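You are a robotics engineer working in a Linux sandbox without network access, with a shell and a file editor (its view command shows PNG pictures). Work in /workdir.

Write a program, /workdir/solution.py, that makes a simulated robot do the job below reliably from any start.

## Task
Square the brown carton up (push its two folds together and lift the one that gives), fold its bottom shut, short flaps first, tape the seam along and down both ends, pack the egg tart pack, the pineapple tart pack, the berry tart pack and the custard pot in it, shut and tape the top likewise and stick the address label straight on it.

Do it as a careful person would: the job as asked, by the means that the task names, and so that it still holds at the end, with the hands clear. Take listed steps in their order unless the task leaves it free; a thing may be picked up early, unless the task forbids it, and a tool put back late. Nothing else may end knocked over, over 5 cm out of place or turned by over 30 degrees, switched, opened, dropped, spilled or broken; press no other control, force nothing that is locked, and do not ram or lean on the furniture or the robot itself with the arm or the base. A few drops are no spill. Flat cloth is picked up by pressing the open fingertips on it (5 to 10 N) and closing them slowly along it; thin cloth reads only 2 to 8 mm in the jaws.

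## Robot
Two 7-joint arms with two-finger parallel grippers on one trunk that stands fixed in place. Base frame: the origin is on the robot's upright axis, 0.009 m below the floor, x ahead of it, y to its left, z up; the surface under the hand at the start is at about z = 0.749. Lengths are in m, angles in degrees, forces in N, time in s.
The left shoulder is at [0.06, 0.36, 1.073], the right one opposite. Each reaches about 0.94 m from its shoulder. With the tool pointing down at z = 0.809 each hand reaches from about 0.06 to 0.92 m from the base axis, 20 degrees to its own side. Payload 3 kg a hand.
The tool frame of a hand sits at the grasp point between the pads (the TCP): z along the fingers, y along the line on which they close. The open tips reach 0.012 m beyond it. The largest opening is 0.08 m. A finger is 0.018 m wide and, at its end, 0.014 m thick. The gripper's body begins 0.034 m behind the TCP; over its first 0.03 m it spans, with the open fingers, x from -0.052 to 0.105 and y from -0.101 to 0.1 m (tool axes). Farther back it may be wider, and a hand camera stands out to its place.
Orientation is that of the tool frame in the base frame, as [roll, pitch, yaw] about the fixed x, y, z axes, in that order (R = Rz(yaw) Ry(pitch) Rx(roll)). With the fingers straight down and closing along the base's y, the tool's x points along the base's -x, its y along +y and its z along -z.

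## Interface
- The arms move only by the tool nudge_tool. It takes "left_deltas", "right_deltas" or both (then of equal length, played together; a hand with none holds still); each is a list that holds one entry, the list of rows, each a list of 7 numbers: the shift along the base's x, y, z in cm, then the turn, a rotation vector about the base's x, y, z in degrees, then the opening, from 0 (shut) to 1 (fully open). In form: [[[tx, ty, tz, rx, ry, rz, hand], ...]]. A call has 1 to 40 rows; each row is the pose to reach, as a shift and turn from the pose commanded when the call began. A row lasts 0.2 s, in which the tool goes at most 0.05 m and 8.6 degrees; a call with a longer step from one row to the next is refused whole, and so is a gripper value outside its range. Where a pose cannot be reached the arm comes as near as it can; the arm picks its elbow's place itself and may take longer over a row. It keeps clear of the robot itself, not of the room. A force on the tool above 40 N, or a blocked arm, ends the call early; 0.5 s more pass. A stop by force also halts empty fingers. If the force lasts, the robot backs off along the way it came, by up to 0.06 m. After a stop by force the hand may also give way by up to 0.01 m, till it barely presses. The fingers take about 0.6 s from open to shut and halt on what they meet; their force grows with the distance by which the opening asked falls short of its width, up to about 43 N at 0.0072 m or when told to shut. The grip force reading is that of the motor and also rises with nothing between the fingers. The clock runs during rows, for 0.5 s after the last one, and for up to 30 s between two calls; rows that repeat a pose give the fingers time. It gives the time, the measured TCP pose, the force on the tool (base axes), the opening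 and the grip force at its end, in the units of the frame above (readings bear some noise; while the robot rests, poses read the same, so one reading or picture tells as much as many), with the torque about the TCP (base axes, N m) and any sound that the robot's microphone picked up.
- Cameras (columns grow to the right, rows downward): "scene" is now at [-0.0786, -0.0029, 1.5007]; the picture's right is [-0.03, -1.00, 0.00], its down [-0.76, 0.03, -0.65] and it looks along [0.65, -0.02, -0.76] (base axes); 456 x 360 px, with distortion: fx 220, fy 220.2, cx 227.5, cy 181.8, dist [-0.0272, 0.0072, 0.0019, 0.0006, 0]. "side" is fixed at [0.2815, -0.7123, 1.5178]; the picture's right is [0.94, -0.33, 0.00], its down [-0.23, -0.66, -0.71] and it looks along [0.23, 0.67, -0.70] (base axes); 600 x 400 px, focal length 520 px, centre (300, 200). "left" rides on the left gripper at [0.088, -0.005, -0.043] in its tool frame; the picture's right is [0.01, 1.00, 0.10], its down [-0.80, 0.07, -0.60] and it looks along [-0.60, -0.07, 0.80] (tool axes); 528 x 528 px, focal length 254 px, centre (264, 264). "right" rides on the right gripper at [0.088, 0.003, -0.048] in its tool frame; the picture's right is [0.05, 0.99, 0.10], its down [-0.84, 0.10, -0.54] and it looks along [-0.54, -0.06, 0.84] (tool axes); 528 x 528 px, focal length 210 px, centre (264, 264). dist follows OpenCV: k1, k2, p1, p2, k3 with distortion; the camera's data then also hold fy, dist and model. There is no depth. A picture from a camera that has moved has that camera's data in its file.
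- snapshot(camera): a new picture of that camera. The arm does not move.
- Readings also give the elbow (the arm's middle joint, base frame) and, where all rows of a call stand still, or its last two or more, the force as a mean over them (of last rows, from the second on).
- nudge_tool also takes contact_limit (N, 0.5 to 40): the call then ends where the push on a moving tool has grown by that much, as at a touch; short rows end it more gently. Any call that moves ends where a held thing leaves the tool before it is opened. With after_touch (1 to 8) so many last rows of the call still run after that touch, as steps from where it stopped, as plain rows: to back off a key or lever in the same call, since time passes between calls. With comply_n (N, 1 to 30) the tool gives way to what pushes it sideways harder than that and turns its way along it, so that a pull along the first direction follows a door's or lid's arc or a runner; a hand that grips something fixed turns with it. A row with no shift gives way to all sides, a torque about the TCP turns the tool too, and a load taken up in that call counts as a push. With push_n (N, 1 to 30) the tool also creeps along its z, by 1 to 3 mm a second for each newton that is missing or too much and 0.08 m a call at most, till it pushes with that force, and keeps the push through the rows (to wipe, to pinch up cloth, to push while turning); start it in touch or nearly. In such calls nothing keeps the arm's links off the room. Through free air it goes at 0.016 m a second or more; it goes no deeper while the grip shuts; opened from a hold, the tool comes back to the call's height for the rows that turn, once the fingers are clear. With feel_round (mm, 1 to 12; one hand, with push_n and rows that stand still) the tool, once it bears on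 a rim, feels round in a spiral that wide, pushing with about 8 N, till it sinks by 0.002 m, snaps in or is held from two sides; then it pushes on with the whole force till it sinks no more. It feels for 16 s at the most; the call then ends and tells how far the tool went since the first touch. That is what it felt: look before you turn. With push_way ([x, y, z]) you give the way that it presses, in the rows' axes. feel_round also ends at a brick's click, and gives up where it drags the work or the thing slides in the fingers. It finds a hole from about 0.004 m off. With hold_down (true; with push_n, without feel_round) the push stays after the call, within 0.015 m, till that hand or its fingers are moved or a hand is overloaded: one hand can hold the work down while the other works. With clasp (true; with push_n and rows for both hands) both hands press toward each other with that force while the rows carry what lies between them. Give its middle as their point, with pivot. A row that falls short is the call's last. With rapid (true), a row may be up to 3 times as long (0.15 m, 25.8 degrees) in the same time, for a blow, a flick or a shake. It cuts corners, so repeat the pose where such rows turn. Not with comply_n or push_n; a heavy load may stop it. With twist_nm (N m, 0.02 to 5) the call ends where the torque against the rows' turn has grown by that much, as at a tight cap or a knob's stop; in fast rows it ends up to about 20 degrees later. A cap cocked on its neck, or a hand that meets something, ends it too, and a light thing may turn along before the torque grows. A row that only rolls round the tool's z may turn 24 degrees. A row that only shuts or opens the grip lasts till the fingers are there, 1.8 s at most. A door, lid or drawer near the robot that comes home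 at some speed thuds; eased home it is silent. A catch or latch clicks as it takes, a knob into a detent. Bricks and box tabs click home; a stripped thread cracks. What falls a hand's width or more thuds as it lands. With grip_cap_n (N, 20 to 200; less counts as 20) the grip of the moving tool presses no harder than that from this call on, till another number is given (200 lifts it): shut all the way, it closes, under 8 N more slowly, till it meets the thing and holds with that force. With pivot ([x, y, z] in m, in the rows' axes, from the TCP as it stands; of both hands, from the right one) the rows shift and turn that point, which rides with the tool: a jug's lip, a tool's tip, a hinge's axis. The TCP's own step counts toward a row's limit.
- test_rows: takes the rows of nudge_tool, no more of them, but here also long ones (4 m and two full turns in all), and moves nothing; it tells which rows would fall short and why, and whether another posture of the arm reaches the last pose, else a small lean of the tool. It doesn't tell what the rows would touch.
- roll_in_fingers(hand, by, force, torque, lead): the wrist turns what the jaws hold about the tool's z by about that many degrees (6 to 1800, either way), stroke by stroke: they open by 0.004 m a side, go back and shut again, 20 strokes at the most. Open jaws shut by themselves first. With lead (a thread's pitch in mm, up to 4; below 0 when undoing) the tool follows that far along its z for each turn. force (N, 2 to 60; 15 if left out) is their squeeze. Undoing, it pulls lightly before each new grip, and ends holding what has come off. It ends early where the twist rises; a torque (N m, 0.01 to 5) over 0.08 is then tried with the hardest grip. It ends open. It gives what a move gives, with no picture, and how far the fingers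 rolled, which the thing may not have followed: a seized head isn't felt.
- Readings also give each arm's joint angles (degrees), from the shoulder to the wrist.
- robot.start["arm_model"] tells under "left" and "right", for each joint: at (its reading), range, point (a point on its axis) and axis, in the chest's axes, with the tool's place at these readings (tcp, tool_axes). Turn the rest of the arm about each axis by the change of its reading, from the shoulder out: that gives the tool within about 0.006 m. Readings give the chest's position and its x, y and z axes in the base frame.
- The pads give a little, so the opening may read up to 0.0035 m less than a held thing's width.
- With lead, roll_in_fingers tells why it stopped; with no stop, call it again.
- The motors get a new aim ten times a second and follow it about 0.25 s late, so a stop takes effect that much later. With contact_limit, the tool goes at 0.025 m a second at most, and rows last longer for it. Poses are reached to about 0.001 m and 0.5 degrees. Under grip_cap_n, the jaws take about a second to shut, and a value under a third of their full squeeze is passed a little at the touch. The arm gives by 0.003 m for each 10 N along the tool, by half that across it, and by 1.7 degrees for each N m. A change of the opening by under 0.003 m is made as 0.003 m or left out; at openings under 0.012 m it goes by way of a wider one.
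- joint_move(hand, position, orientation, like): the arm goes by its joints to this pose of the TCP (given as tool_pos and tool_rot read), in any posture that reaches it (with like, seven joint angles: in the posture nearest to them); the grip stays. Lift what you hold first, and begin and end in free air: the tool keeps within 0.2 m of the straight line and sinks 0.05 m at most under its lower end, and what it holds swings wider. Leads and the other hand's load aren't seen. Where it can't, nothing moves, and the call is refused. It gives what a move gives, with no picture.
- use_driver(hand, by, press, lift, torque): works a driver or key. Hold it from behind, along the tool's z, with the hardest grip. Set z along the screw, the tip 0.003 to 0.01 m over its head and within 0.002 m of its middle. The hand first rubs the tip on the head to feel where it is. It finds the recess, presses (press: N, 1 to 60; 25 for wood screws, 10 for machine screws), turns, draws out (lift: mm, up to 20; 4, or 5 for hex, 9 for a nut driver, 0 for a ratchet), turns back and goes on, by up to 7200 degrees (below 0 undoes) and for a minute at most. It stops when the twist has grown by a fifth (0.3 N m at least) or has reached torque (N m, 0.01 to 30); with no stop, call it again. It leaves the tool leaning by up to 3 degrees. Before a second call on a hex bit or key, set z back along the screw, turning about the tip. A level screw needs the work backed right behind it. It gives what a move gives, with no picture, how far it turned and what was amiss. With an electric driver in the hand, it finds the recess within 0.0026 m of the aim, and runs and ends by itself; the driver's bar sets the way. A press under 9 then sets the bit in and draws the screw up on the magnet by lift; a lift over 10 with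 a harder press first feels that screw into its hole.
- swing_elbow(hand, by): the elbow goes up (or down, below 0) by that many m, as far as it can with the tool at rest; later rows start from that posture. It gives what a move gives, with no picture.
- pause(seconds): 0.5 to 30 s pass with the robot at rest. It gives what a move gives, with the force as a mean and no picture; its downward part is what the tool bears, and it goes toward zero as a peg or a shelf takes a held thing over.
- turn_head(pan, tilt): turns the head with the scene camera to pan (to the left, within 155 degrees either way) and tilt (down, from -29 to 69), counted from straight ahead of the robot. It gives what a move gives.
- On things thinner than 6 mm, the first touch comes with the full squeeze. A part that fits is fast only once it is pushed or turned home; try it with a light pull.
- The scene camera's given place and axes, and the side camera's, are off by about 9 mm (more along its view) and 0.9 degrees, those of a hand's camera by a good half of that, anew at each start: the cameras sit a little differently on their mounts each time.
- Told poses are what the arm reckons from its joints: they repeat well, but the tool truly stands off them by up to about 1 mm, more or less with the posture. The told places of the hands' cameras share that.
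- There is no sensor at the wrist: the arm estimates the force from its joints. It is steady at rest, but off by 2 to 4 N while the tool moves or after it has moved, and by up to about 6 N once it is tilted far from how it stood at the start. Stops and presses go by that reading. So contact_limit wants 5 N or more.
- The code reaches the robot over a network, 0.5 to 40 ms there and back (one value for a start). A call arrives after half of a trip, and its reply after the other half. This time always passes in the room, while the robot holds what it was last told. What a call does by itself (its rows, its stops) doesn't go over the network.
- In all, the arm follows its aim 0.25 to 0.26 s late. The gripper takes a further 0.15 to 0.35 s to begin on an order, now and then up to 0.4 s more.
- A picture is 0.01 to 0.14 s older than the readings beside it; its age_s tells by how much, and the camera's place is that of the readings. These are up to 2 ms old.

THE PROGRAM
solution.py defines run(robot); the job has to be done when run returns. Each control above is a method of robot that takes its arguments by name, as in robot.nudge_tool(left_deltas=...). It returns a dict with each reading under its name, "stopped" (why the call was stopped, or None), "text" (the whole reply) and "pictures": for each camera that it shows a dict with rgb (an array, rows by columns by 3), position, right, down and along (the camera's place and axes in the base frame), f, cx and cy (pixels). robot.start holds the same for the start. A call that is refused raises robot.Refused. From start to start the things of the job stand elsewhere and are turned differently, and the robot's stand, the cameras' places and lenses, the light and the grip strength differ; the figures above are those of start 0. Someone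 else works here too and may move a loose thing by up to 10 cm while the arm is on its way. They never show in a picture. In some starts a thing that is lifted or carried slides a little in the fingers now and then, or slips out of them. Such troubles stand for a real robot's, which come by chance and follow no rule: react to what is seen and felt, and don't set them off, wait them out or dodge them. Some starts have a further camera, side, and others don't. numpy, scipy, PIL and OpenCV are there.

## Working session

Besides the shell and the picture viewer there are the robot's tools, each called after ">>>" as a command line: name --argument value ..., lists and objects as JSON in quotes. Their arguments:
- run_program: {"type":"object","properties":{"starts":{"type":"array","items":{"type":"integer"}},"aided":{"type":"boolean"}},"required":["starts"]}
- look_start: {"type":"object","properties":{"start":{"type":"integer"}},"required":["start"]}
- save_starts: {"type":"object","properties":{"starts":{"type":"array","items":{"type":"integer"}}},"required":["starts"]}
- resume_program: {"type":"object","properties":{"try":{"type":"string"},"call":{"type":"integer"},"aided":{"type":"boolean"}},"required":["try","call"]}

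Start 0 reads:
time_s: 0.0
left_tool_pos: [0.5134, 0.2484, 1.0681]
left_tool_rot: [-180.0, 0.0, -179.9]
left_wrist_force: [0.0, 0.0, 0.0]
left_ft_torque: [0.0, 0.0, 0.0]
left_gripper_width: 0.08
left_grip_force: 0.0
left_joint angles: [8.4, -13.6, 5.2, 134.1, 1.4, 59.4, 12.8]
left_elbow: [0.064, 0.3519, 1.399]
right_tool_pos: [0.6451, -0.1727, 1.0221]
right_tool_rot: [-180.0, 0.0, -180.0]
right_wrist_force: [0.0, 0.0, 0.0]
right_ft_torque: [0.0, 0.0, 0.0]
right_gripper_width: 0.08
right_grip_force: 0.0
right_joint angles: [13.6, 13.9, 4.5, 107.7, -1.3, 58.5, 18.6]
right_elbow: [0.21, -0.317, 1.3599]
chest position: [0.0001, 0.0001, 1.0731]
chest axes: [[1.0, 0.0005, 0.0], [-0.0005, 1.0, 0.0], [0.0, 0.0, 1.0]]
head pan, tilt: [-1.9, 49.7]
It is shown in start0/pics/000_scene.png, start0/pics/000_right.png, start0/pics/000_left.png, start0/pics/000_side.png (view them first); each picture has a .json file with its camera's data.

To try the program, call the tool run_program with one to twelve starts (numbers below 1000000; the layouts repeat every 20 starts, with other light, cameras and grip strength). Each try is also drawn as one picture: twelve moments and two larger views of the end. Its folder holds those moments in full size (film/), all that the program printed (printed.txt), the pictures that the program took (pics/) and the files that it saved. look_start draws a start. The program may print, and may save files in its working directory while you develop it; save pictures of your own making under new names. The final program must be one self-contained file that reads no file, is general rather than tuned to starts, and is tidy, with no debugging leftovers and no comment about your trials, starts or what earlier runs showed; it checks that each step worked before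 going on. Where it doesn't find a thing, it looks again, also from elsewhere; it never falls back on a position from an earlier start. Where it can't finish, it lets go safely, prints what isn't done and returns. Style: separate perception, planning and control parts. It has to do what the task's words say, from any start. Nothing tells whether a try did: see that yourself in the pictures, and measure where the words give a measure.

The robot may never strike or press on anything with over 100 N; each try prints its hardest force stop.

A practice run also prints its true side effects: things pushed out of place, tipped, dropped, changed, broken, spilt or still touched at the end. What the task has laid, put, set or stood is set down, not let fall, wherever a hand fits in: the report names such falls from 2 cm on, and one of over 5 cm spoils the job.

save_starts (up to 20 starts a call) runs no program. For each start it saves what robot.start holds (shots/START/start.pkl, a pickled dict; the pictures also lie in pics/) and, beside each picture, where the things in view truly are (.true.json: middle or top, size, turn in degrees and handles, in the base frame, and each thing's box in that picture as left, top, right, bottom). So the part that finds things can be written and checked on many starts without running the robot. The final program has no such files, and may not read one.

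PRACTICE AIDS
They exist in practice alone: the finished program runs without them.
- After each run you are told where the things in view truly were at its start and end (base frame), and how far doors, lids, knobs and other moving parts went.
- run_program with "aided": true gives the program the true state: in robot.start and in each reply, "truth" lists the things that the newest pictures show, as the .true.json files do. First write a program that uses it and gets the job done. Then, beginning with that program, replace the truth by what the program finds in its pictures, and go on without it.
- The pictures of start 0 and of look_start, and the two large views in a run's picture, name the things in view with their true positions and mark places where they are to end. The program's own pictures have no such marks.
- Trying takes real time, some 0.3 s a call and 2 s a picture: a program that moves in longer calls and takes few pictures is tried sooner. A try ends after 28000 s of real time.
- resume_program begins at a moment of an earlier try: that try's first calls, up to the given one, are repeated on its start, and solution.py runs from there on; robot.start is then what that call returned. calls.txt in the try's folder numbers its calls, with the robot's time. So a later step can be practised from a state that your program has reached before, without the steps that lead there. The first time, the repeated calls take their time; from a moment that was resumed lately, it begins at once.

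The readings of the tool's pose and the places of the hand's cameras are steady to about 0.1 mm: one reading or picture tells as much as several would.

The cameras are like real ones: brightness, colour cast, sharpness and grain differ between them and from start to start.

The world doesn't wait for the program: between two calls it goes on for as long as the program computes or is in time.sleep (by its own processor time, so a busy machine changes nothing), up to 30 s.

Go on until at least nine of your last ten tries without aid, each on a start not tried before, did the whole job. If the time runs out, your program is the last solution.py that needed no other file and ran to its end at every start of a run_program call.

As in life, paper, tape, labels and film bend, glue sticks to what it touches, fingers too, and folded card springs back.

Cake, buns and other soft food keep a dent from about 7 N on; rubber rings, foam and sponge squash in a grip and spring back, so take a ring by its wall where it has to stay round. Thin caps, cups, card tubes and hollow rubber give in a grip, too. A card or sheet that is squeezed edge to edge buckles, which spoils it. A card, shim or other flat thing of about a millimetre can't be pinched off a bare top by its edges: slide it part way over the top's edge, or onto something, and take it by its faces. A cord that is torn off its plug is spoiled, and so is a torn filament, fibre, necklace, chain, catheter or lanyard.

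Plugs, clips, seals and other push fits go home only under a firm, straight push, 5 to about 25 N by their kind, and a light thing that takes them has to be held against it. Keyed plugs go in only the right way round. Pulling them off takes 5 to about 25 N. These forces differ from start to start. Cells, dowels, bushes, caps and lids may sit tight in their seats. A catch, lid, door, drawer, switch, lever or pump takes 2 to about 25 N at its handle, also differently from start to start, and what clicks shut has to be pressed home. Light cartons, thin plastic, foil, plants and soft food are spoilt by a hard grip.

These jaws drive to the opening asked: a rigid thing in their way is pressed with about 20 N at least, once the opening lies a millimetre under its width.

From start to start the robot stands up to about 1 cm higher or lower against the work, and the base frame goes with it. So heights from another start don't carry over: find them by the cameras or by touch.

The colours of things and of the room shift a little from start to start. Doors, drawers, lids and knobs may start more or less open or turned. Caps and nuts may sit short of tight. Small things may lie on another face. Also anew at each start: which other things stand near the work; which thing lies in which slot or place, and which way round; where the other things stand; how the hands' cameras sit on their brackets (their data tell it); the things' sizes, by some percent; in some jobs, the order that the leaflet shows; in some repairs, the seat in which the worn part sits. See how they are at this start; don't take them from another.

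```bash
cd /workdir; ls -laR . | head -50; cat start0/pics/*.json; nproc; free -g; python3 -V
```

```text
.:
total 16
drwxr-xr-x  4 agent agent 4096 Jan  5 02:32 .
drwxr-xr-x 22 root  root  4096 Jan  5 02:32 ..
drwxr-xr-x  2 agent agent 4096 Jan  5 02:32 pics
drwxr-xr-x  3 agent agent 4096 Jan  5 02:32 start0

./pics:
total 8
drwxr-xr-x 2 agent agent 4096 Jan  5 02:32 .
drwxr-xr-x 4 agent agent 4096 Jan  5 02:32 ..

./start0:
total 12
drwxr-xr-x 3 agent agent 4096 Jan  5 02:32 .
drwxr-xr-x 4 agent agent 4096 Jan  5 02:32 ..
drwxr-xr-x 2 agent agent 4096 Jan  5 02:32 pics

./start0/pics:
total 1388
drwxr-xr-x 2 agent agent   4096 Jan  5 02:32 .
drwxr-xr-x 3 agent agent   4096 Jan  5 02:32 ..
-rw-r--r-- 1 agent agent    200 Jan  1  1970 000_left.json
-rw-r--r-- 1 agent agent 391876 Jan  1  1970 000_left.png
-rw-r--r-- 1 agent agent    199 Jan  1  1970 000_right.json
-rw-r--r-- 1 agent agent 381034 Jan  1  1970 000_right.png
-rw-r--r-- 1 agent agent    279 Jan  1  1970 000_scene.json
-rw-r--r-- 1 agent agent 251993 Jan  1  1970 000_scene.png
-rw-r--r-- 1 agent agent    199 Jan  1  1970 000_side.json
-rw-r--r-- 1 agent agent 363277 Jan  1  1970 000_side.png
{"position": [0.4263, 0.2441, 1.1109], "right": [-0.0161, 0.9953, -0.0956], "down": [0.7979, 0.0703, 0.5987], "along": [0.6026, -0.0667, -0.7952], "f": 253.5, "cx": 264.0, "cy": 264.0, "age_s": 0.091}{"position": [0.5583, -0.1677, 1.0699], "right": [-0.0554, 0.9931, -0.1033], "down": [0.838, 0.1024, 0.5359], "along": [0.5428, -0.0569, -0.838], "f": 209.6, "cx": 264.0, "cy": 264.0, "age_s": 0.108}{"position": [-0.0786, -0.0029, 1.5007], "right": [-0.0334, -0.9994, 0.0], "down": [-0.7628, 0.0255, -0.6462], "along": [0.6458, -0.0216, -0.7632], "f": 220.0, "cx": 227.5, "cy": 181.8, "fy": 220.2, "dist": [-0.0272, 0.0072, 0.0019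, 0.0006, 0], "model": "radial", "age_s": 0.109}{"position": [0.2815, -0.7123, 1.5178], "right": [0.9443, -0.3291, 0.0], "down": [-0.2305, -0.6615, -0.7137], "along": [0.2349, 0.6739, -0.7005], "f": 520.5, "cx": 300.0, "cy": 200.0, "age_s": 0.103}2
               total        used        free      shared  buff/cache   available
Mem:               3           0           3           0           0           3
Swap:              0           0           0
Python 3.13.15
```

View /workdir/start0/pics/000_scene.png

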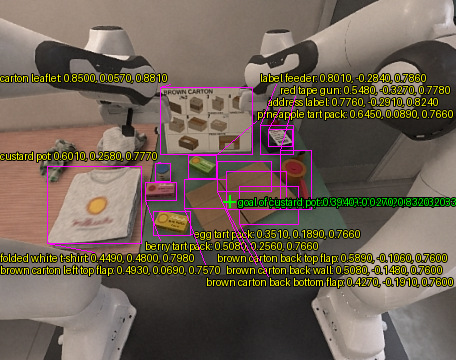

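View /workdir/start0/pics/000_side.png

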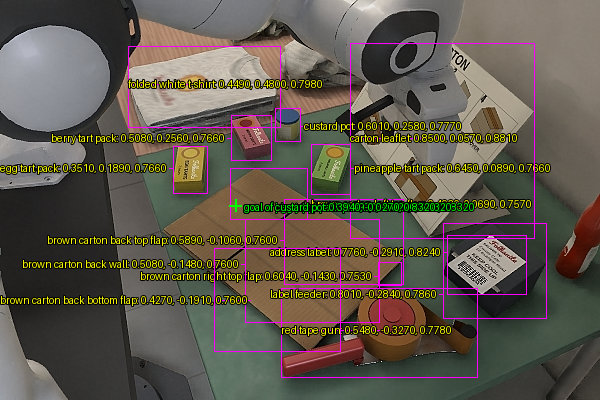

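View /workdir/start0/pics/000_left.png

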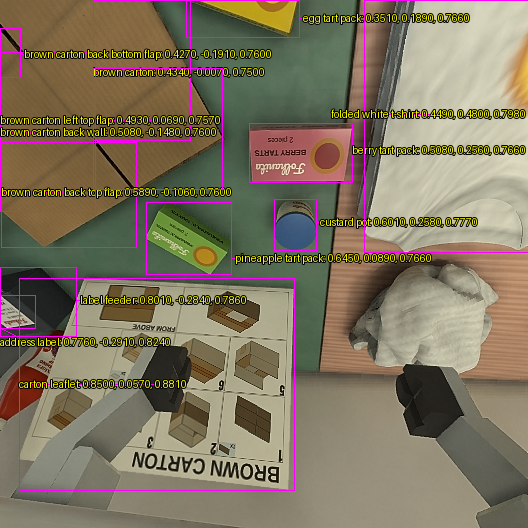

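View /workdir/start0/pics/000_right.png

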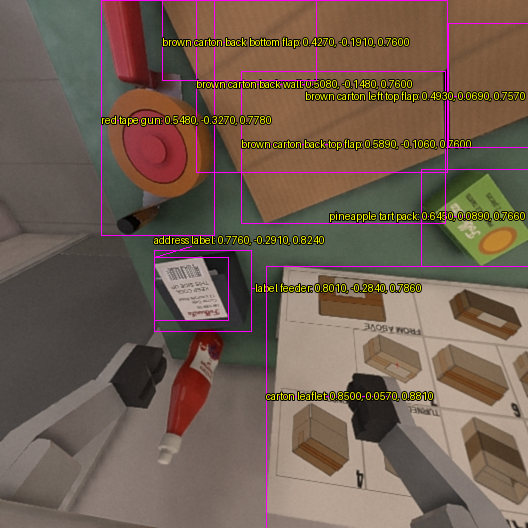

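>>> save_starts --starts '[0,1,2,3,4,5,6,7,8,9,10,11,12,13,14,15,16,17,18,19]'

```text
shots/0: start.pkl, pics/000_scene.true.json, pics/000_right.true.json, pics/000_left.true.json, pics/000_side.true.json
shots/1: start.pkl, pics/000_scene.true.json, pics/000_right.true.json, pics/000_left.true.json, pics/000_side.true.json
shots/2: start.pkl, pics/000_scene.true.json, pics/000_right.true.json, pics/000_left.true.json, pics/000_side.true.json
shots/3: start.pkl, pics/000_scene.true.json, pics/000_right.true.json, pics/000_left.true.json, pics/000_side.true.json
shots/4: start.pkl, pics/000_scene.true.json, pics/000_right.true.json, pics/000_left.true.json, pics/000_side.true.json
shots/5: start.pkl, pics/000_scene.true.json, pics/000_right.true.json, pics/000_left.true.json, pics/000_side.true.json
shots/6: start.pkl, pics/000_scene.true.json, pics/000_right.true.json, pics/000_left.true.json, pics/000_side.true.json
shots/7: start.pkl, pics/000_scene.true.json, pics/000_right.true.json, pics/000_left.true.json, pics/000_side.true.json
shots/8: start.pkl, pics/000_scene.true.json, pics/000_right.true.json, pics/000_left.true.json, pics/000_side.true.json
shots/9: start.pkl, pics/000_scene.true.json, pics/000_right.true.json, pics/000_left.true.json, pics/000_side.true.json
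shots/10: start.pkl, pics/000_scene.true.json, pics/000_right.true.json, pics/000_left.true.json, pics/000_side.true.json
shots/11: start.pkl, pics/000_scene.true.json, pics/000_right.true.json, pics/000_left.true.json, pics/000_side.true.json
shots/12: start.pkl, pics/000_scene.true.json, pics/000_right.true.json, pics/000_left.true.json, pics/000_side.true.json
shots/13: start.pkl, pics/000_scene.true.json, pics/000_right.true.json, pics/000_left.true.json, pics/000_side.true.json
shots/14: start.pkl, pics/000_scene.true.json, pics/000_right.true.json, pics/000_left.true.json, pics/000_side.true.json
shots/15: start.pkl, pics/000_scene.true.json, pics/000_right.true.json, pics/000_left.true.json, pics/000_side.true.json
shots/16: start.pkl, pics/000_scene.true.json, pics/000_right.true.json, pics/000_left.true.json, pics/000_side.true.json
shots/17: start.pkl, pics/000_scene.true.json, pics/000_right.true.json, pics/000_left.true.json, pics/000_side.true.json
shots/18: start.pkl, pics/000_scene.true.json, pics/000_right.true.json, pics/000_left.true.json, pics/000_side.true.json
shots/19: start.pkl, pics/000_scene.true.json, pics/000_right.true.json, pics/000_left.true.json, pics/000_side.true.json
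```

```bash
cd /workdir; ls -R . | head -60
```

```text
.:
pics
shots
start0

./pics:

./shots:
0
1
10
11
12
13
14
15
16
17
18
19
2
3
4
5
6
7
8
9

./shots/0:
pics
start.pkl

./shots/0/pics:
000_left.json
000_left.png
000_left.true.json
000_right.json
000_right.png
000_right.true.json
000_scene.json
000_scene.png
000_scene.true.json
000_side.json
000_side.png
000_side.true.json

./shots/1:
pics
start.pkl

./shots/1/pics:
000_left.json
000_left.png
000_left.true.json
000_right.json
000_right.png
000_right.true.json
000_scene.json
000_scene.png
```

```bash
cd /workdir; cat shots/0/pics/000_side.true.json; echo; cat shots/0/pics/000_scene.true.json; echo; python3 -c "
import pickle
d=pickle.load(open('shots/0/start.pkl','rb'))
for k,v in d.items():
    if k=='pictures':
        for c,p in v.items(): print(c,{a:(b if a!='rgb' else b.shape) for a,b in p.items()})
    else: print(k,':',v)
"; pip list 2>/dev/null
```

```text
{"time_s": 0.0, "things": [{"name": "brown carton", "centre": [0.434, -0.007, 0.75], "size": [0.24, 0.101, 0.004], "yaw": -62.0, "tilt": 0, "foot_top_z": [0.749, 0.752]}, {"name": "egg tart pack", "centre": [0.351, 0.189, 0.766], "size": [0.118, 0.06, 0.035], "yaw": -105.0, "tilt": 0, "foot_top_z": [0.749, 0.783], "box": [173, 146, 207, 193]}, {"name": "brown carton inside", "top": [0.394, -0.027, 0.832], "size": [0.228, 0.148], "yaw": -62.0}, {"name": "pineapple tart pack", "centre": [0.645, 0.089, 0.766], "size": [0.118, 0.06, 0.035], "yaw": -126.0, "tilt": 0, "foot_top_z": [0.749, 0.783], "box": [311, 144, 350, 194]}, {"name": "berry tart pack", "centre": [0.508, 0.256, 0.766], "size": [0.118, 0.06, 0.035], "yaw": -88.0, "tilt": 0, "foot_top_z": [0.749, 0.783], "box": [231, 115, 271, 160]}, {"name": "custard pot", "centre": [0.601, 0.258, 0.777], "size":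 [0.057, 0.057, 0.057], "yaw": -129.0, "tilt": 0, "foot_top_z": [0.749, 0.806], "box": [275, 108, 300, 141]}, {"name": "address label", "centre": [0.776, -0.291, 0.824], "size": [0.076, 0.114, 0.0], "yaw": -74.0, "tilt": 0, "foot_top_z": [0.823, 0.824], "box": [447, 235, 526, 294]}, {"name": "brown carton right top flap", "centre": [0.604, -0.143, 0.753], "handles": [[0.632, -0.128, 0.753]], "moves": "turns", "axis": [0.46, -0.89, 0.03], "pivot": [0.568, -0.162, 0.753], "now": -0.0, "shut_open": [90.0, 0.0], "box": [378, 262, 401, 285]}, {"name": "brown carton back top flap", "centre": [0.589, -0.106, 0.76], "handles": [[0.617, -0.091, 0.76]], "moves": "turns", "axis": [-0.46, 0.89, 0.0], "pivot": [0.553, -0.125, 0.76], "now": 0.0, "shut_open": [90.0, 0.0], "box": [284, 199, 403, 284]}, {"name": "brown carton back wall", "centre": [0.508, -0.148, 0.76], "moves": "turns", "axis": [-0.89, -0.46, 0.0], "pivot": [0.563, -0.255, 0.758], "now": 178.0, "shut_open": [90.0, 0.0], "box": [245, 219, 379, 322]}, {"name": "red tape gun", "centre": [0.548, -0.327, 0.778], "size": [0.307, 0.125, 0.058], "yaw": -4.0, "tilt": 0, "foot_top_z": [0.749, 0.807], "handles": [[0.454, -0.338, 0.778]], "box": [281, 288, 477, 377]}, {"name": "label feeder", "centre": [0.801, -0.284, 0.786], "size": [0.12, 0.118, 0.075], "yaw": -74.0, "tilt": 0, "foot_top_z": [0.749, 0.824], "box": [443, 223, 546, 318]}, {"name": "brown carton back bottom flap", "centre": [0.427, -0.191, 0.76], "handles": [[0.416, -0.24, 0.76]], "moves": "turns", "axis": [0.46, -0.89, 0.0], "pivot": [0.463, -0.172, 0.76], "now": 0.0, "shut_open": [90.0, 0.0], "box": [214, 248, 340, 351]}, {"name": "carton leaflet", "centre": [0.85, 0.057, 0.881], "size": [0.42, 0.193, 0.265], "yaw": -89.0, "tilt": 0, "foot_top_z": [0.749, 1.014],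 "box": [350, 43, 534, 238]}, {"name": "brown carton left top flap", "centre": [0.493, 0.069, 0.757], "handles": [[0.521, 0.084, 0.757]], "moves": "turns", "axis": [-0.46, 0.89, -0.03], "pivot": [0.456, 0.051, 0.757], "now": 0.0, "shut_open": [90.0, 0.0], "box": [230, 168, 307, 219]}, {"name": "folded white t-shirt", "centre": [0.449, 0.48, 0.798], "size": [0.286, 0.372, 0.02], "yaw": -86.0, "tilt": 0, "foot_top_z": [0.788, 0.807], "box": [128, 46, 280, 127]}]}
{"time_s": 0.0, "things": [{"name": "brown carton", "centre": [0.434, -0.007, 0.75], "size": [0.24, 0.101, 0.004], "yaw": -62.0, "tilt": 0, "foot_top_z": [0.749, 0.752]}, {"name": "egg tart pack", "centre": [0.351, 0.189, 0.766], "size": [0.118, 0.06, 0.035], "yaw": -105.0, "tilt": 0, "foot_top_z": [0.749, 0.783], "box": [153, 211, 190, 235]}, {"name": "brown carton inside", "top": [0.394, -0.027, 0.832], "size": [0.228, 0.148], "yaw": -62.0}, {"name": "pineapple tart pack", "centre": [0.645, 0.089, 0.766], "size": [0.118, 0.06, 0.035], "yaw": -126.0, "tilt": 0, "foot_top_z": [0.749, 0.783], "box": [188, 155, 216, 178]}, {"name": "berry tart pack", "centre": [0.508, 0.256, 0.766], "size": [0.118, 0.06, 0.035], "yaw": -88.0, "tilt": 0, "foot_top_z": [0.749, 0.783], "box": [145, 182, 176, 200]}, {"name": "custard pot", "centre": [0.601, 0.258, 0.777], "size": [0.057, 0.057, 0.057], "yaw": -129.0, "tilt": 0, "foot_top_z": [0.749, 0.806], "box": [155, 163, 170, 181]}, {"name": "address label", "centre": [0.776, -0.291, 0.824], "size": [0.076, 0.114, 0.0], "yaw": -74.0, "tilt": 0, "foot_top_z": [0.823, 0.824], "box": [268, 129, 292, 146]}, {"name": "brown carton right top flap", "centre": [0.604, -0.143, 0.753], "handles": [[0.632, -0.128, 0.753]], "moves": "turns", "axis": [0.46, -0.89, 0.03], "pivot": [0.568, -0.162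, 0.753], "now": -0.0, "shut_open": [90.0, 0.0]}, {"name": "brown carton back top flap", "centre": [0.589, -0.106, 0.76], "handles": [[0.617, -0.091, 0.76]], "moves": "turns", "axis": [-0.46, 0.89, 0.0], "pivot": [0.553, -0.125, 0.76], "now": 0.0, "shut_open": [90.0, 0.0], "box": [217, 161, 271, 191]}, {"name": "brown carton back wall", "centre": [0.508, -0.148, 0.76], "moves": "turns", "axis": [-0.89, -0.46, 0.0], "pivot": [0.563, -0.255, 0.758], "now": 178.0, "shut_open": [90.0, 0.0], "box": [226, 171, 286, 209]}, {"name": "red tape gun", "centre": [0.548, -0.327, 0.778], "size": [0.307, 0.125, 0.058], "yaw": -4.0, "tilt": 0, "foot_top_z": [0.749, 0.807], "handles": [[0.454, -0.338, 0.778]], "box": [280, 150, 311, 209]}, {"name": "label feeder", "centre": [0.801, -0.284, 0.786], "size": [0.12, 0.118, 0.075], "yaw": -74.0, "tilt": 0, "foot_top_z": [0.749, 0.824], "box": [260, 125, 293, 154]}, {"name": "brown carton back bottom flap", "centre": [0.427, -0.191, 0.76], "handles": [[0.416, -0.24, 0.76]], "moves": "turns", "axis": [0.46, -0.89, 0.0], "pivot": [0.463, -0.172, 0.76], "now": 0.0, "shut_open": [90.0, 0.0], "box": [239, 186, 298, 224]}, {"name": "carton leaflet", "centre": [0.85, 0.057, 0.881], "size": [0.42, 0.193, 0.265], "yaw": -89.0, "tilt": 0, "foot_top_z": [0.749, 1.014], "box": [160, 87, 252, 154]}, {"name": "brown carton left top flap", "centre": [0.493, 0.069, 0.757], "handles": [[0.521, 0.084, 0.757]], "moves": "turns", "axis": [-0.46, 0.89, -0.03], "pivot": [0.456, 0.051, 0.757], "now": 0.0, "shut_open": [90.0, 0.0], "box": [184, 179, 226, 208]}, {"name": "folded white t-shirt", "centre": [0.449, 0.48, 0.798], "size": [0.286, 0.372, 0.02], "yaw": -86.0, "tilt": 0, "foot_top_z": [0.788, 0.807], "box": [47, 166, 141, 243]}]}
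stopped : None
text : time_s: 0.0
left_tool_pos: [0.5134, 0.2484, 1.0681]
left_tool_rot: [-180.0, 0.0, -179.9]
left_wrist_force: [0.0, 0.0, 0.0]
left_ft_torque: [0.0, 0.0, 0.0]
left_gripper_width: 0.08
left_grip_force: 0.0
left_joint angles: [8.4, -13.6, 5.2, 134.1, 1.4, 59.4, 12.8]
left_elbow: [0.064, 0.3519, 1.399]
right_tool_pos: [0.6451, -0.1727, 1.0221]
right_tool_rot: [-180.0, 0.0, -180.0]
right_wrist_force: [0.0, 0.0, 0.0]
right_ft_torque: [0.0, 0.0, 0.0]
right_gripper_width: 0.08
right_grip_force: 0.0
right_joint angles: [13.6, 13.9, 4.5, 107.7, -1.3, 58.5, 18.6]
right_elbow: [0.21, -0.317, 1.3599]
chest position: [0.0001, 0.0001, 1.0731]
chest axes: [[1.0, 0.0005, 0.0], [-0.0005, 1.0, 0.0], [0.0, 0.0, 1.0]]
head pan, tilt: [-1.9, 49.7]
time_s : 0.0
left_tool_pos : [0.5134, 0.2484, 1.0681]
left_tool_rot : [-180.0, 0.0, -179.9]
left_wrist_force : [0.0, 0.0, 0.0]
left_ft_torque : [0.0, 0.0, 0.0]
left_gripper_width : 0.08
left_grip_force : 0.0
left_joint angles : [8.4, -13.6, 5.2, 134.1, 1.4, 59.4, 12.8]
left_elbow : [0.064, 0.3519, 1.399]
right_tool_pos : [0.6451, -0.1727, 1.0221]
right_tool_rot : [-180.0, 0.0, -180.0]
right_wrist_force : [0.0, 0.0, 0.0]
right_ft_torque : [0.0, 0.0, 0.0]
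right_gripper_width : 0.08
right_grip_force : 0.0
right_joint angles : [13.6, 13.9, 4.5, 107.7, -1.3, 58.5, 18.6]
right_elbow : [0.21, -0.317, 1.3599]
chest position : [0.0001, 0.0001, 1.0731]
chest axes : [[1.0, 0.0005, 0.0], [-0.0005, 1.0, 0.0], [0.0, 0.0, 1.0]]
head pan, tilt : [-1.9, 49.7]
scene {'position': array([-0.0786, -0.0029,  1.5007]), 'right': array([-0.0334, -0.9994,  0.    ]), 'down': array([-0.7628,  0.0255, -0.6462]), 'along': array([ 0.6458, -0.0216, -0.7632]), 'f': 220.0, 'cx': 227.5, 'cy': 181.8, 'fy': 220.2, 'dist': array([-0.0272,  0.0072,  0.0019,  0.0006,  0.    ]), 'model': 'radial', 'age_s': 0.109, 'rgb': (360, 456, 3)}
right {'position': array([ 0.5583, -0.1677,  1.0699]), 'right': array([-0.0554,  0.9931, -0.1033]), 'down': array([0.838 , 0.1024, 0.5359]), 'along': array([ 0.5428, -0.0569, -0.838 ]), 'f': 209.6, 'cx': 264.0, 'cy': 264.0, 'age_s': 0.108, 'rgb': (528, 528, 3)}
left {'position': array([0.4263, 0.2441, 1.1109]), 'right': array([-0.0161,  0.9953, -0.0956]), 'down': array([0.7979, 0.0703, 0.5987]), 'along': array([ 0.6026, -0.0667, -0.7952]), 'f': 253.5, 'cx': 264.0, 'cy': 264.0, 'age_s': 0.091, 'rgb': (528, 528, 3)}
side {'position': array([ 0.2815, -0.7123,  1.5178]), 'right': array([ 0.9443, -0.3291,  0.    ]), 'down': array([-0.2305, -0.6615, -0.7137]), 'along': array([ 0.2349,  0.6739, -0.7005]), 'f': 520.5, 'cx': 300.0, 'cy': 200.0, 'age_s': 0.103, 'rgb': (400, 600, 3)}
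arm_model : {'left': {'at': [8.4, -13.57, 5.2, 134.11, 1.43, 59.4, 12.82], 'range': [[-164.0, 164.0], [-99.0, 99.0], [-164.0, 164.0], [6.0, 174.0], [-164.0, 164.0], [-33.0, 179.0], [-209.0, 119.0]], 'point': [[0.06, 0.36, 0.0], [0.06, 0.36, 0.0], [-0.0133, 0.3708, 0.3072], [0.0646, 0.3518, 0.3265], [0.4275, 0.2676, 0.2021], [0.4275, 0.2676, 0.2021], [0.5134, 0.2482, 0.0951]], 'axis': [[0.0, 0.0, -1.0], [0.1461, 0.9893, 0.0], [0.2321, -0.0343, -0.9721], [0.2327, 0.9723, 0.0213], [-0.8397, 0.1898, 0.5088], [0.2204, 0.9754, -0.0002], [-0.0002, 0.0003, 1.0]], 'slides': [False, False, False, False, False, False, False], 'tcp': [0.5134, 0.2482, -0.0049], 'tool_axes': [[-1.0, -0.0015, -0.0002], [-0.0015, 1.0, -0.0003], [0.0002, -0.0003, -1.0]]}, 'right': {'at': [13.57, 13.94, 4.46, 107.66, -1.26, 58.46, 18.55], 'range': [[-164.0, 164.0], [-99.0, 99.0], [-164.0, 164.0], [6.0, 174.0], [-164.0, 164.0], [-33.0, 179.0], [-209.0, 119.0]], 'point': [[0.06, -0.36, 0.0], [0.06, -0.36, 0.0], [0.134, -0.3421, 0.3067], [0.2101, -0.3172, 0.2869], [0.5618, -0.201, 0.1562], [0.5618, -0.201, 0.1562], [0.6452, -0.173, 0.0492]], 'axis': [[0.0, 0.0, 1.0], [-0.2347, 0.9721, 0.0], [0.2341, 0.0565, 0.9706], [-0.3073, 0.9514, 0.0187], [0.8078, 0.2712, -0.5233], [-0.3183, 0.948, -0.0001], [-0.0001, -0.0001, -1.0]], 'slides': [False, False, False, False, False, False, False], 'tcp': [0.6452, -0.173, -0.0508], 'tool_axes': [[-1.0, -0.0002, 0.0001], [-0.0002, 1.0, -0.0001], [-0.0001, -0.0001, -1.0]]}}
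```

```bash
cd /workdir; python3 -c "
import json,glob
for s in range(20):
    T={}
    for f in glob.glob(f'shots/{s}/pics/*.true.json'):
        for t in json.load(open(f))['things']: T[t['name']]=t
    print('==',s)
    for n,t in sorted(T.items()):
        if 'flap' in n: continue
        print('  ',n,t.get('centre',t.get('top')),t.get('size'),t.get('yaw'),t.get('tilt'),t.get('handles',''),t.get('pivot',''),t.get('now',''))
"; python3 -c "
import numpy, scipy, cv2, PIL; print(numpy.__version__, scipy.__version__, cv2.__version__, PIL.__version__)
try:
    import matplotlib; print('mpl')
except Exception as e: print(e)
"
```

```text
== 0
   address label [0.776, -0.291, 0.824] [0.076, 0.114, 0.0] -74.0 0   
   berry tart pack [0.508, 0.256, 0.766] [0.118, 0.06, 0.035] -88.0 0   
   brown carton [0.434, -0.007, 0.75] [0.24, 0.101, 0.004] -62.0 0   
   brown carton back wall [0.508, -0.148, 0.76] None None None  [0.563, -0.255, 0.758] 178.0
   brown carton inside [0.394, -0.027, 0.832] [0.228, 0.148] -62.0 None   
   carton leaflet [0.85, 0.057, 0.881] [0.42, 0.193, 0.265] -89.0 0   
   custard pot [0.601, 0.258, 0.777] [0.057, 0.057, 0.057] -129.0 0   
   egg tart pack [0.351, 0.189, 0.766] [0.118, 0.06, 0.035] -105.0 0   
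   folded white t-shirt [0.449, 0.48, 0.798] [0.286, 0.372, 0.02] -86.0 0   
   label feeder [0.801, -0.284, 0.786] [0.12, 0.118, 0.075] -74.0 0   
   pineapple tart pack [0.645, 0.089, 0.766] [0.118, 0.06, 0.035] -126.0 0   
   red tape gun [0.548, -0.327, 0.778] [0.307, 0.125, 0.058] -4.0 0 [[0.454, -0.338, 0.778]]  
== 1
   address label [0.781, -0.382, 0.818] [0.076, 0.114, 0.0] -98.0 0   
   berry tart pack [0.47, 0.199, 0.76] [0.109, 0.056, 0.035] -107.0 0   
   brown carton [0.565, -0.039, 0.744] [0.24, 0.101, 0.004] -87.0 0   
   brown carton back wall [0.574, -0.199, 0.754] None None None  [0.581, -0.319, 0.752] 178.0
   brown carton inside [0.521, -0.042, 0.826] [0.228, 0.148] -87.0 None   
   brown carton left wall [0.563, 0.001, 0.751] None None None  [0.567, -0.079, 0.752] 2.0
   custard pot [0.655, 0.175, 0.77] [0.055, 0.055, 0.055] -89.0 0   
   egg tart pack [0.348, 0.138, 0.76] [0.109, 0.056, 0.035] -85.0 0   
   folded white t-shirt [0.521, 0.426, 0.792] [0.286, 0.372, 0.02] -92.0 0   
   pineapple tart pack [0.554, 0.201, 0.76] [0.109, 0.056, 0.035] -95.0 0   
   red tape gun [0.533, -0.397, 0.772] [0.307, 0.125, 0.058] 12.0 0 [[0.446, -0.434, 0.772]]  
== 2
   address label [0.732, -0.376, 0.814] [0.076, 0.114, 0.0] -89.0 0   
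   berry tart pack [0.359, 0.208, 0.757] [0.109, 0.056, 0.035] 90.0 0   
   brown carton [0.407, -0.009, 0.741] [0.24, 0.101, 0.004] -87.0 0   
   brown carton back wall [0.415, -0.169, 0.751] None None None  [0.421, -0.289, 0.749] 178.0
   brown carton inside [0.363, -0.011, 0.823] [0.228, 0.148] -87.0 None   
   custard pot [0.668, 0.089, 0.77] [0.061, 0.061, 0.061] 62.0 0   
   egg tart pack [0.458, 0.231, 0.757] [0.109, 0.056, 0.035] -73.0 0   
   folded white t-shirt [0.527, 0.456, 0.748] [0.286, 0.372, 0.02] -95.0 0   
   label feeder [0.758, -0.375, 0.777] [0.12, 0.118, 0.075] -89.0 0   
   pineapple tart pack [0.633, 0.213, 0.757] [0.109, 0.056, 0.035] -71.0 0   
   red tape gun [0.522, -0.369, 0.768] [0.307, 0.125, 0.058] 53.0 0 [[0.479, -0.453, 0.768]]  
   white t-shirt [0.848, 0.424, 0.785] None None None   
== 3
   address label [0.806, -0.39, 0.814] [0.076, 0.114, 0.0] -107.0 0   
   berry tart pack [0.407, 0.103, 0.754] [0.112, 0.057, 0.032] -74.0 0   
   brown carton [0.554, -0.062, 0.74] [0.24, 0.101, 0.004] -131.0 0   
   brown carton back wall [0.449, -0.182, 0.75] None None None  [0.37, -0.273, 0.748] 178.0
   brown carton inside [0.521, -0.033, 0.822] [0.228, 0.148] -131.0 None   
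   brown carton left wall [0.581, -0.032, 0.747] None None None  [0.528, -0.092, 0.748] 2.0
   brown carton right wall [0.422, -0.213, 0.743] None None None  [0.475, -0.152, 0.742] 2.0
   custard pot [0.684, 0.147, 0.765] [0.054, 0.054, 0.054] 175.0 0   
   egg tart pack [0.592, 0.18, 0.754] [0.112, 0.057, 0.032] -102.0 0   
   pineapple tart pack [0.514, 0.212, 0.754] [0.112, 0.057, 0.032] -107.0 0   
== 4
   address label [0.822, -0.248, 0.817] [0.076, 0.114, 0.0] -107.0 0   
   berry tart pack [0.653, 0.063, 0.759] [0.115, 0.059, 0.035] -141.0 0   
   brown carton [0.45, 0.073, 0.744] [0.24, 0.101, 0.004] -92.0 0   
   brown carton back wall [0.445, -0.087, 0.753] None None None  [0.441, -0.207, 0.751] 178.0
   brown carton inside [0.405, 0.074, 0.825] [0.228, 0.148] -92.0 None   
   brown carton left wall [0.451, 0.113, 0.75] None None None  [0.449, 0.033, 0.751] 2.0
   brown carton right wall [0.443, -0.127, 0.746] None None None  [0.446, -0.047, 0.745] 2.0
   custard pot [0.586, 0.25, 0.77] [0.056, 0.056, 0.056] -138.0 0   
   egg tart pack [0.281, 0.254, 0.759] [0.115, 0.059, 0.035] 102.0 0   
   folded white t-shirt [0.446, 0.533, 0.791] [0.286, 0.372, 0.02] -87.0 0   
   pineapple tart pack [0.394, 0.292, 0.759] [0.115, 0.059, 0.035] 51.0 0   
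== 5
   address label [0.76, -0.189, 0.824] [0.076, 0.114, 0.0] -86.0 0   
   berry tart pack [0.519, 0.355, 0.767] [0.112, 0.057, 0.036] -72.0 0   
   brown carton [0.459, 0.139, 0.751] [0.24, 0.101, 0.004] -86.0 0   
   brown carton back wall [0.471, -0.02, 0.76] None None None  [0.48, -0.14, 0.758] 178.0
   brown carton inside [0.414, 0.136, 0.832] [0.228, 0.148] -86.0 None   
   custard pot [0.637, 0.301, 0.777] [0.055, 0.055, 0.055] 56.0 0   
   egg tart pack [0.433, 0.339, 0.767] [0.112, 0.057, 0.036] 92.0 0   
   folded white t-shirt [0.459, 0.609, 0.758] [0.286, 0.372, 0.02] -87.0 0   
   pineapple tart pack [0.327, 0.371, 0.767] [0.112, 0.057, 0.036] 104.0 0   
   red tape gun [0.505, -0.241, 0.778] [0.307, 0.125, 0.058] 34.0 0 [[0.438, -0.307, 0.778]]  
== 6
   address label [0.79, -0.439, 0.824] [0.076, 0.114, 0.0] -112.0 0   
   berry tart pack [0.622, 0.098, 0.767] [0.119, 0.06, 0.035] -91.0 0   
   brown carton [0.459, -0.077, 0.751] [0.24, 0.101, 0.004] -81.0 0   
   brown carton back wall [0.485, -0.235, 0.76] None None None  [0.504, -0.353, 0.758] 178.0
   brown carton inside [0.415, -0.084, 0.833] [0.228, 0.148] -81.0 None   
   custard pot [0.664, -0.103, 0.779] [0.059, 0.059, 0.059] -11.0 0   
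   egg tart pack [0.381, 0.102, 0.767] [0.119, 0.06, 0.035] 178.0 0   
   folded white t-shirt [0.533, 0.393, 0.758] [0.286, 0.372, 0.02] -96.0 0   
   pineapple tart pack [0.533, 0.136, 0.767] [0.119, 0.06, 0.035] 78.0 0   
   red tape gun [0.445, -0.439, 0.778] [0.307, 0.125, 0.058] -3.0 0 [[0.351, -0.451, 0.778]]  
== 7
   address label [0.814, -0.477, 0.821] [0.076, 0.114, 0.0] -81.0 0   
   berry tart pack [0.573, 0.135, 0.763] [0.118, 0.06, 0.034] 97.0 0   
   brown carton [0.545, -0.084, 0.748] [0.24, 0.101, 0.004] -93.0 0   
   brown carton back wall [0.538, -0.243, 0.757] None None None  [0.532, -0.363, 0.755] 178.0
   brown carton inside [0.5, -0.082, 0.83] [0.228, 0.148] -93.0 None   
   brown carton left wall [0.547, -0.044, 0.755] None None None  [0.543, -0.124, 0.756] 2.0
   custard pot [0.815, -0.152, 0.776] [0.059, 0.059, 0.059] -75.0 0   
   egg tart pack [0.749, 0.047, 0.763] [0.118, 0.06, 0.034] 93.0 0   
   folded white t-shirt [0.631, 0.386, 0.775] [0.286, 0.372, 0.02] -93.0 0   
   pineapple tart pack [0.452, 0.104, 0.763] [0.118, 0.06, 0.034] -102.0 0   
== 8
   address label [0.806, -0.339, 0.81] [0.076, 0.114, 0.0] -61.0 0   
   berry tart pack [0.413, 0.259, 0.753] [0.104, 0.053, 0.036] -75.0 0   
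   brown carton back wall [0.445, -0.138, 0.746] None None None  [0.376, -0.236, 0.744] 178.0
   brown carton inside [0.501, 0.018, 0.818] [0.228, 0.148] -125.0 None   
   brown carton left wall [0.56, 0.025, 0.743] None None None  [0.514, -0.04, 0.744] 2.0
   custard pot [0.754, 0.169, 0.765] [0.06, 0.06, 0.06] -38.0 0   
   egg tart pack [0.617, 0.232, 0.753] [0.104, 0.053, 0.036] -75.0 0   
   label feeder [0.828, -0.327, 0.772] [0.12, 0.118, 0.075] -61.0 0   
   pineapple tart pack [0.512, 0.262, 0.753] [0.104, 0.053, 0.036] -104.0 0   
   red tape gun [0.568, -0.302, 0.764] [0.307, 0.125, 0.058] 23.0 0 [[0.489, -0.355, 0.764]]  
== 9
   address label [0.792, -0.381, 0.822] [0.076, 0.114, 0.0] -122.0 0   
   berry tart pack [0.499, 0.199, 0.763] [0.106, 0.054, 0.032] -161.0 0   
   brown carton [0.422, -0.074, 0.749] [0.24, 0.101, 0.004] -83.0 0   
   brown carton back wall [0.44, -0.233, 0.758] None None None  [0.453, -0.352, 0.756] 178.0
   brown carton inside [0.377, -0.079, 0.831] [0.228, 0.148] -83.0 None   
   brown carton right wall [0.444, -0.273, 0.752] None None None  [0.435, -0.193, 0.751] 2.0
   custard pot [0.621, -0.053, 0.777] [0.061, 0.061, 0.061] 154.0 0   
   egg tart pack [0.626, 0.064, 0.763] [0.106, 0.054, 0.032] -83.0 0   
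   folded white t-shirt [0.468, 0.407, 0.756] [0.286, 0.372, 0.02] -91.0 0   
   pineapple tart pack [0.369, 0.165, 0.763] [0.106, 0.054, 0.032] 77.0 0   
   red tape gun [0.479, -0.43, 0.776] [0.307, 0.125, 0.058] 1.0 0 [[0.386, -0.449, 0.776]]  
   white t-shirt [0.791, 0.402, 0.793] None None None   
== 10
   address label [0.895, -0.305, 0.821] [0.076, 0.114, 0.0] -103.0 0   
   berry tart pack [0.527, 0.19, 0.762] [0.113, 0.057, 0.032] -81.0 0   
   brown carton [0.531, -0.017, 0.748] [0.24, 0.101, 0.004] -105.0 0   
   brown carton back wall [0.491, -0.172, 0.757] None None None  [0.461, -0.288, 0.755] 178.0
   brown carton inside [0.488, -0.006, 0.83] [0.228, 0.148] -105.0 None   
   brown carton left wall [0.541, 0.022, 0.755] None None None  [0.521, -0.055, 0.756] 2.0
   brown carton right wall [0.481, -0.211, 0.751] None None None  [0.501, -0.133, 0.75] 2.0
   custard pot [0.723, 0.111, 0.774] [0.056, 0.056, 0.056] -118.0 0   
   egg tart pack [0.666, 0.257, 0.762] [0.113, 0.057, 0.032] 154.0 0   
   pineapple tart pack [0.426, 0.195, 0.762] [0.113, 0.057, 0.032] -87.0 0   
== 11
   address label [0.846, -0.253, 0.808] [0.076, 0.114, 0.0] -120.0 0   
   berry tart pack [0.545, 0.286, 0.75] [0.108, 0.055, 0.034] -76.0 0   
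   brown carton [0.618, 0.074, 0.734] [0.24, 0.101, 0.004] -96.0 0   
   brown carton back wall [0.603, -0.085, 0.744] None None None  [0.591, -0.205, 0.742] 178.0
   brown carton inside [0.574, 0.078, 0.816] [0.228, 0.148] -96.0 None   
   brown carton right wall [0.599, -0.125, 0.737] None None None  [0.606, -0.046, 0.736] 2.0
   custard pot [0.785, 0.016, 0.76] [0.055, 0.055, 0.055] 150.0 0   
   egg tart pack [0.453, 0.247, 0.75] [0.108, 0.055, 0.034] 69.0 0   
   folded white t-shirt [0.616, 0.555, 0.761] [0.286, 0.372, 0.02] -88.0 0   
   pineapple tart pack [0.698, 0.271, 0.75] [0.108, 0.055, 0.034] -73.0 0   
   red tape gun [0.608, -0.268, 0.762] [0.307, 0.125, 0.058] -10.0 0 [[0.513, -0.269, 0.762]]  
== 12
   address label [0.738, -0.476, 0.808] [0.076, 0.114, 0.0] -95.0 0   
   berry tart pack [0.695, -0.115, 0.749] [0.109, 0.056, 0.034] -32.0 0   
   brown carton [0.496, -0.103, 0.734] [0.24, 0.101, 0.004] -95.0 0   
   brown carton back wall [0.482, -0.262, 0.744] None None None  [0.471, -0.381, 0.742] 178.0
   brown carton inside [0.452, -0.098, 0.816] [0.228, 0.148] -95.0 None   
   brown carton right wall [0.478, -0.302, 0.737] None None None  [0.485, -0.222, 0.736] 2.0
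   custard pot [0.691, 0.037, 0.76] [0.056, 0.056, 0.056] -27.0 0   
   egg tart pack [0.422, 0.11, 0.749] [0.109, 0.056, 0.034] -77.0 0   
   folded white t-shirt [0.575, 0.361, 0.741] [0.286, 0.372, 0.02] -97.0 0   
   pineapple tart pack [0.557, 0.13, 0.749] [0.109, 0.056, 0.034] 142.0 0   
   red tape gun [0.474, -0.481, 0.761] [0.307, 0.125, 0.058] 0.0 0 [[0.381, -0.498, 0.761]]  
== 13
   address label [0.874, -0.419, 0.807] [0.076, 0.114, 0.0] -91.0 0   
   berry tart pack [0.597, 0.141, 0.751] [0.117, 0.059, 0.037] 96.0 0   
   brown carton [0.565, -0.08, 0.734] [0.24, 0.101, 0.004] -86.0 0   
   brown carton back wall [0.576, -0.239, 0.744] None None None  [0.585, -0.359, 0.742] 178.0
   brown carton inside [0.52, -0.083, 0.816] [0.228, 0.148] -86.0 None   
   custard pot [0.831, 0.117, 0.76] [0.055, 0.055, 0.055] -62.0 0   
   egg tart pack [0.68, 0.177, 0.751] [0.117, 0.059, 0.037] 88.0 0   
   folded white t-shirt [0.657, 0.405, 0.741] [0.286, 0.372, 0.02] -93.0 0   
   label feeder [0.9, -0.42, 0.77] [0.12, 0.118, 0.075] -91.0 0   
   pineapple tart pack [0.499, 0.171, 0.751] [0.117, 0.059, 0.037] -86.0 0   
   red tape gun [0.624, -0.454, 0.761] [0.307, 0.125, 0.058] 12.0 0 [[0.536, -0.49, 0.761]]  
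== 14
   address label [0.863, -0.335, 0.823] [0.076, 0.114, 0.0] -102.0 0   
   berry tart pack [0.452, 0.233, 0.765] [0.108, 0.055, 0.035] 99.0 0   
   brown carton back wall [0.57, -0.096, 0.759] None None None  [0.501, -0.194, 0.757] 178.0
   brown carton inside [0.626, 0.061, 0.831] [0.228, 0.148] -125.0 None   
   custard pot [0.778, 0.228, 0.775] [0.054, 0.054, 0.054] 102.0 0   
   egg tart pack [0.573, 0.277, 0.765] [0.108, 0.055, 0.035] 68.0 0   
   folded white t-shirt [0.621, 0.518, 0.757] [0.286, 0.372, 0.02] -92.0 0   
   pineapple tart pack [0.696, 0.249, 0.765] [0.108, 0.055, 0.035] -139.0 0   
   red tape gun [0.624, -0.322, 0.777] [0.307, 0.125, 0.058] -9.0 0 [[0.529, -0.325, 0.777]]  
== 15
   address label [0.841, -0.251, 0.817] [0.076, 0.114, 0.0] -115.0 0   
   berry tart pack [0.488, 0.249, 0.759] [0.106, 0.054, 0.035] -172.0 0   
   brown carton [0.508, 0.028, 0.743] [0.24, 0.101, 0.004] -82.0 0   
   brown carton back wall [0.53, -0.131, 0.753] None None None  [0.547, -0.249, 0.751] 178.0
   brown carton inside [0.463, 0.022, 0.825] [0.228, 0.148] -82.0 None   
   brown carton left wall [0.502, 0.067, 0.75] None None None  [0.513, -0.012, 0.751] 2.0
   brown carton right wall [0.536, -0.17, 0.746] None None None  [0.524, -0.091, 0.745] 2.0
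   custard pot [0.741, 0.325, 0.769] [0.054, 0.054, 0.054] 122.0 0   
   egg tart pack [0.772, 0.046, 0.759] [0.106, 0.054, 0.035] -70.0 0   
   folded white t-shirt [0.564, 0.527, 0.77] [0.286, 0.372, 0.02] -85.0 0   
   pineapple tart pack [0.638, 0.278, 0.759] [0.106, 0.054, 0.035] -128.0 0   
   red tape gun [0.596, -0.321, 0.771] [0.307, 0.125, 0.058] 10.0 0 [[0.507, -0.355, 0.771]]  
== 16
   address label [0.735, -0.339, 0.812] [0.076, 0.114, 0.0] -105.0 0   
   berry tart pack [0.695, -0.012, 0.755] [0.11, 0.056, 0.036] 99.0 0   
   brown carton [0.473, -0.025, 0.738] [0.24, 0.101, 0.004] -85.0 0   
   brown carton back wall [0.487, -0.184, 0.748] None None None  [0.498, -0.304, 0.746] 178.0
   brown carton inside [0.428, -0.029, 0.82] [0.228, 0.148] -85.0 None   
   brown carton left wall [0.469, 0.015, 0.745] None None None  [0.476, -0.065, 0.746] 2.0
   brown carton right wall [0.491, -0.224, 0.741] None None None  [0.484, -0.144, 0.74] 2.0
   custard pot [0.549, 0.128, 0.763] [0.053, 0.053, 0.053] 94.0 0   
   egg tart pack [0.32, 0.179, 0.755] [0.11, 0.056, 0.036] 76.0 0   
   folded white t-shirt [0.473, 0.45, 0.786] [0.286, 0.372, 0.02] -88.0 0   
   label feeder [0.76, -0.346, 0.774] [0.12, 0.118, 0.075] -105.0 0   
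   pineapple tart pack [0.437, 0.175, 0.755] [0.11, 0.056, 0.036] -5.0 0   
   red tape gun [0.487, -0.379, 0.766] [0.307, 0.125, 0.058] 17.0 0 [[0.403, -0.424, 0.766]]  
== 17
   address label [0.858, -0.314, 0.814] [0.076, 0.114, 0.0] -88.0 0   
   berry tart pack [0.423, 0.199, 0.755] [0.103, 0.053, 0.033] 80.0 0   
   brown carton [0.471, 0.002, 0.741] [0.24, 0.101, 0.004] -83.0 0   
   brown carton inside [0.426, -0.004, 0.822] [0.228, 0.148] -83.0 None   
   brown carton left wall [0.466, 0.041, 0.747] None None None  [0.475, -0.038, 0.748] 2.0
   carton leaflet [0.865, -0.005, 0.872] [0.42, 0.193, 0.265] -85.0 0   
   custard pot [0.656, 0.044, 0.769] [0.061, 0.061, 0.061] -151.0 0   
   egg tart pack [0.322, 0.223, 0.755] [0.103, 0.053, 0.033] -81.0 0   
   folded white t-shirt [0.489, 0.471, 0.748] [0.286, 0.372, 0.02] -91.0 0   
   pineapple tart pack [0.504, 0.204, 0.755] [0.103, 0.053, 0.033] 85.0 0   
== 18
   address label [0.73, -0.329, 0.822] [0.076, 0.114, 0.0] -59.0 0   
   berry tart pack [0.342, 0.177, 0.762] [0.109, 0.055, 0.032] 90.0 0   
   brown carton [0.512, 0.053, 0.748] [0.24, 0.101, 0.004] -96.0 0   
   brown carton back wall [0.497, -0.106, 0.758] None None None  [0.485, -0.225, 0.756] 178.0
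   brown carton inside [0.468, 0.058, 0.83] [0.228, 0.148] -96.0 None   
   brown carton left wall [0.516, 0.093, 0.755] None None None  [0.508, 0.014, 0.756] 2.0
   custard pot [0.607, 0.272, 0.774] [0.055, 0.055, 0.055] -94.0 0   
   egg tart pack [0.534, 0.258, 0.762] [0.109, 0.055, 0.032] 99.0 0   
   folded white t-shirt [0.518, 0.532, 0.775] [0.286, 0.372, 0.02] -92.0 0   
   pineapple tart pack [0.444, 0.27, 0.762] [0.109, 0.055, 0.032] -87.0 0   
== 19
   address label [0.874, -0.458, 0.815] [0.076, 0.114, 0.0] -60.0 0   
   berry tart pack [0.743, 0.162, 0.756] [0.102, 0.052, 0.032] -91.0 0   
   brown carton [0.658, -0.056, 0.742] [0.24, 0.101, 0.004] -90.0 0   
   brown carton back wall [0.659, -0.216, 0.751] None None None  [0.66, -0.336, 0.749] 178.0
   brown carton inside [0.613, -0.056, 0.823] [0.228, 0.148] -90.0 None   
   brown carton left wall [0.658, -0.016, 0.748] None None None  [0.658, -0.096, 0.749] 2.0
   custard pot [0.867, -0.081, 0.767] [0.053, 0.053, 0.053] 55.0 0   
   egg tart pack [0.532, 0.154, 0.756] [0.102, 0.052, 0.032] -87.0 0   
   folded white t-shirt [0.692, 0.388, 0.749] [0.286, 0.372, 0.02] -95.0 0   
   pineapple tart pack [0.639, 0.127, 0.756] [0.102, 0.052, 0.032] -111.0 0   
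2.3.5 1.16.1 4.12.0 12.3.0
No module named 'matplotlib'
```

```bash
cd /workdir; mkdir -p v; python3 -c "
from PIL import Image
W=Image.new('RGB',(600*3,400*3))
for i in range(9):
    W.paste(Image.open(f'shots/{i}/pics/000_side.png'),(600*(i%3),400*(i//3)))
W.save('v/a.png')
"
```

```text
(no output)
```

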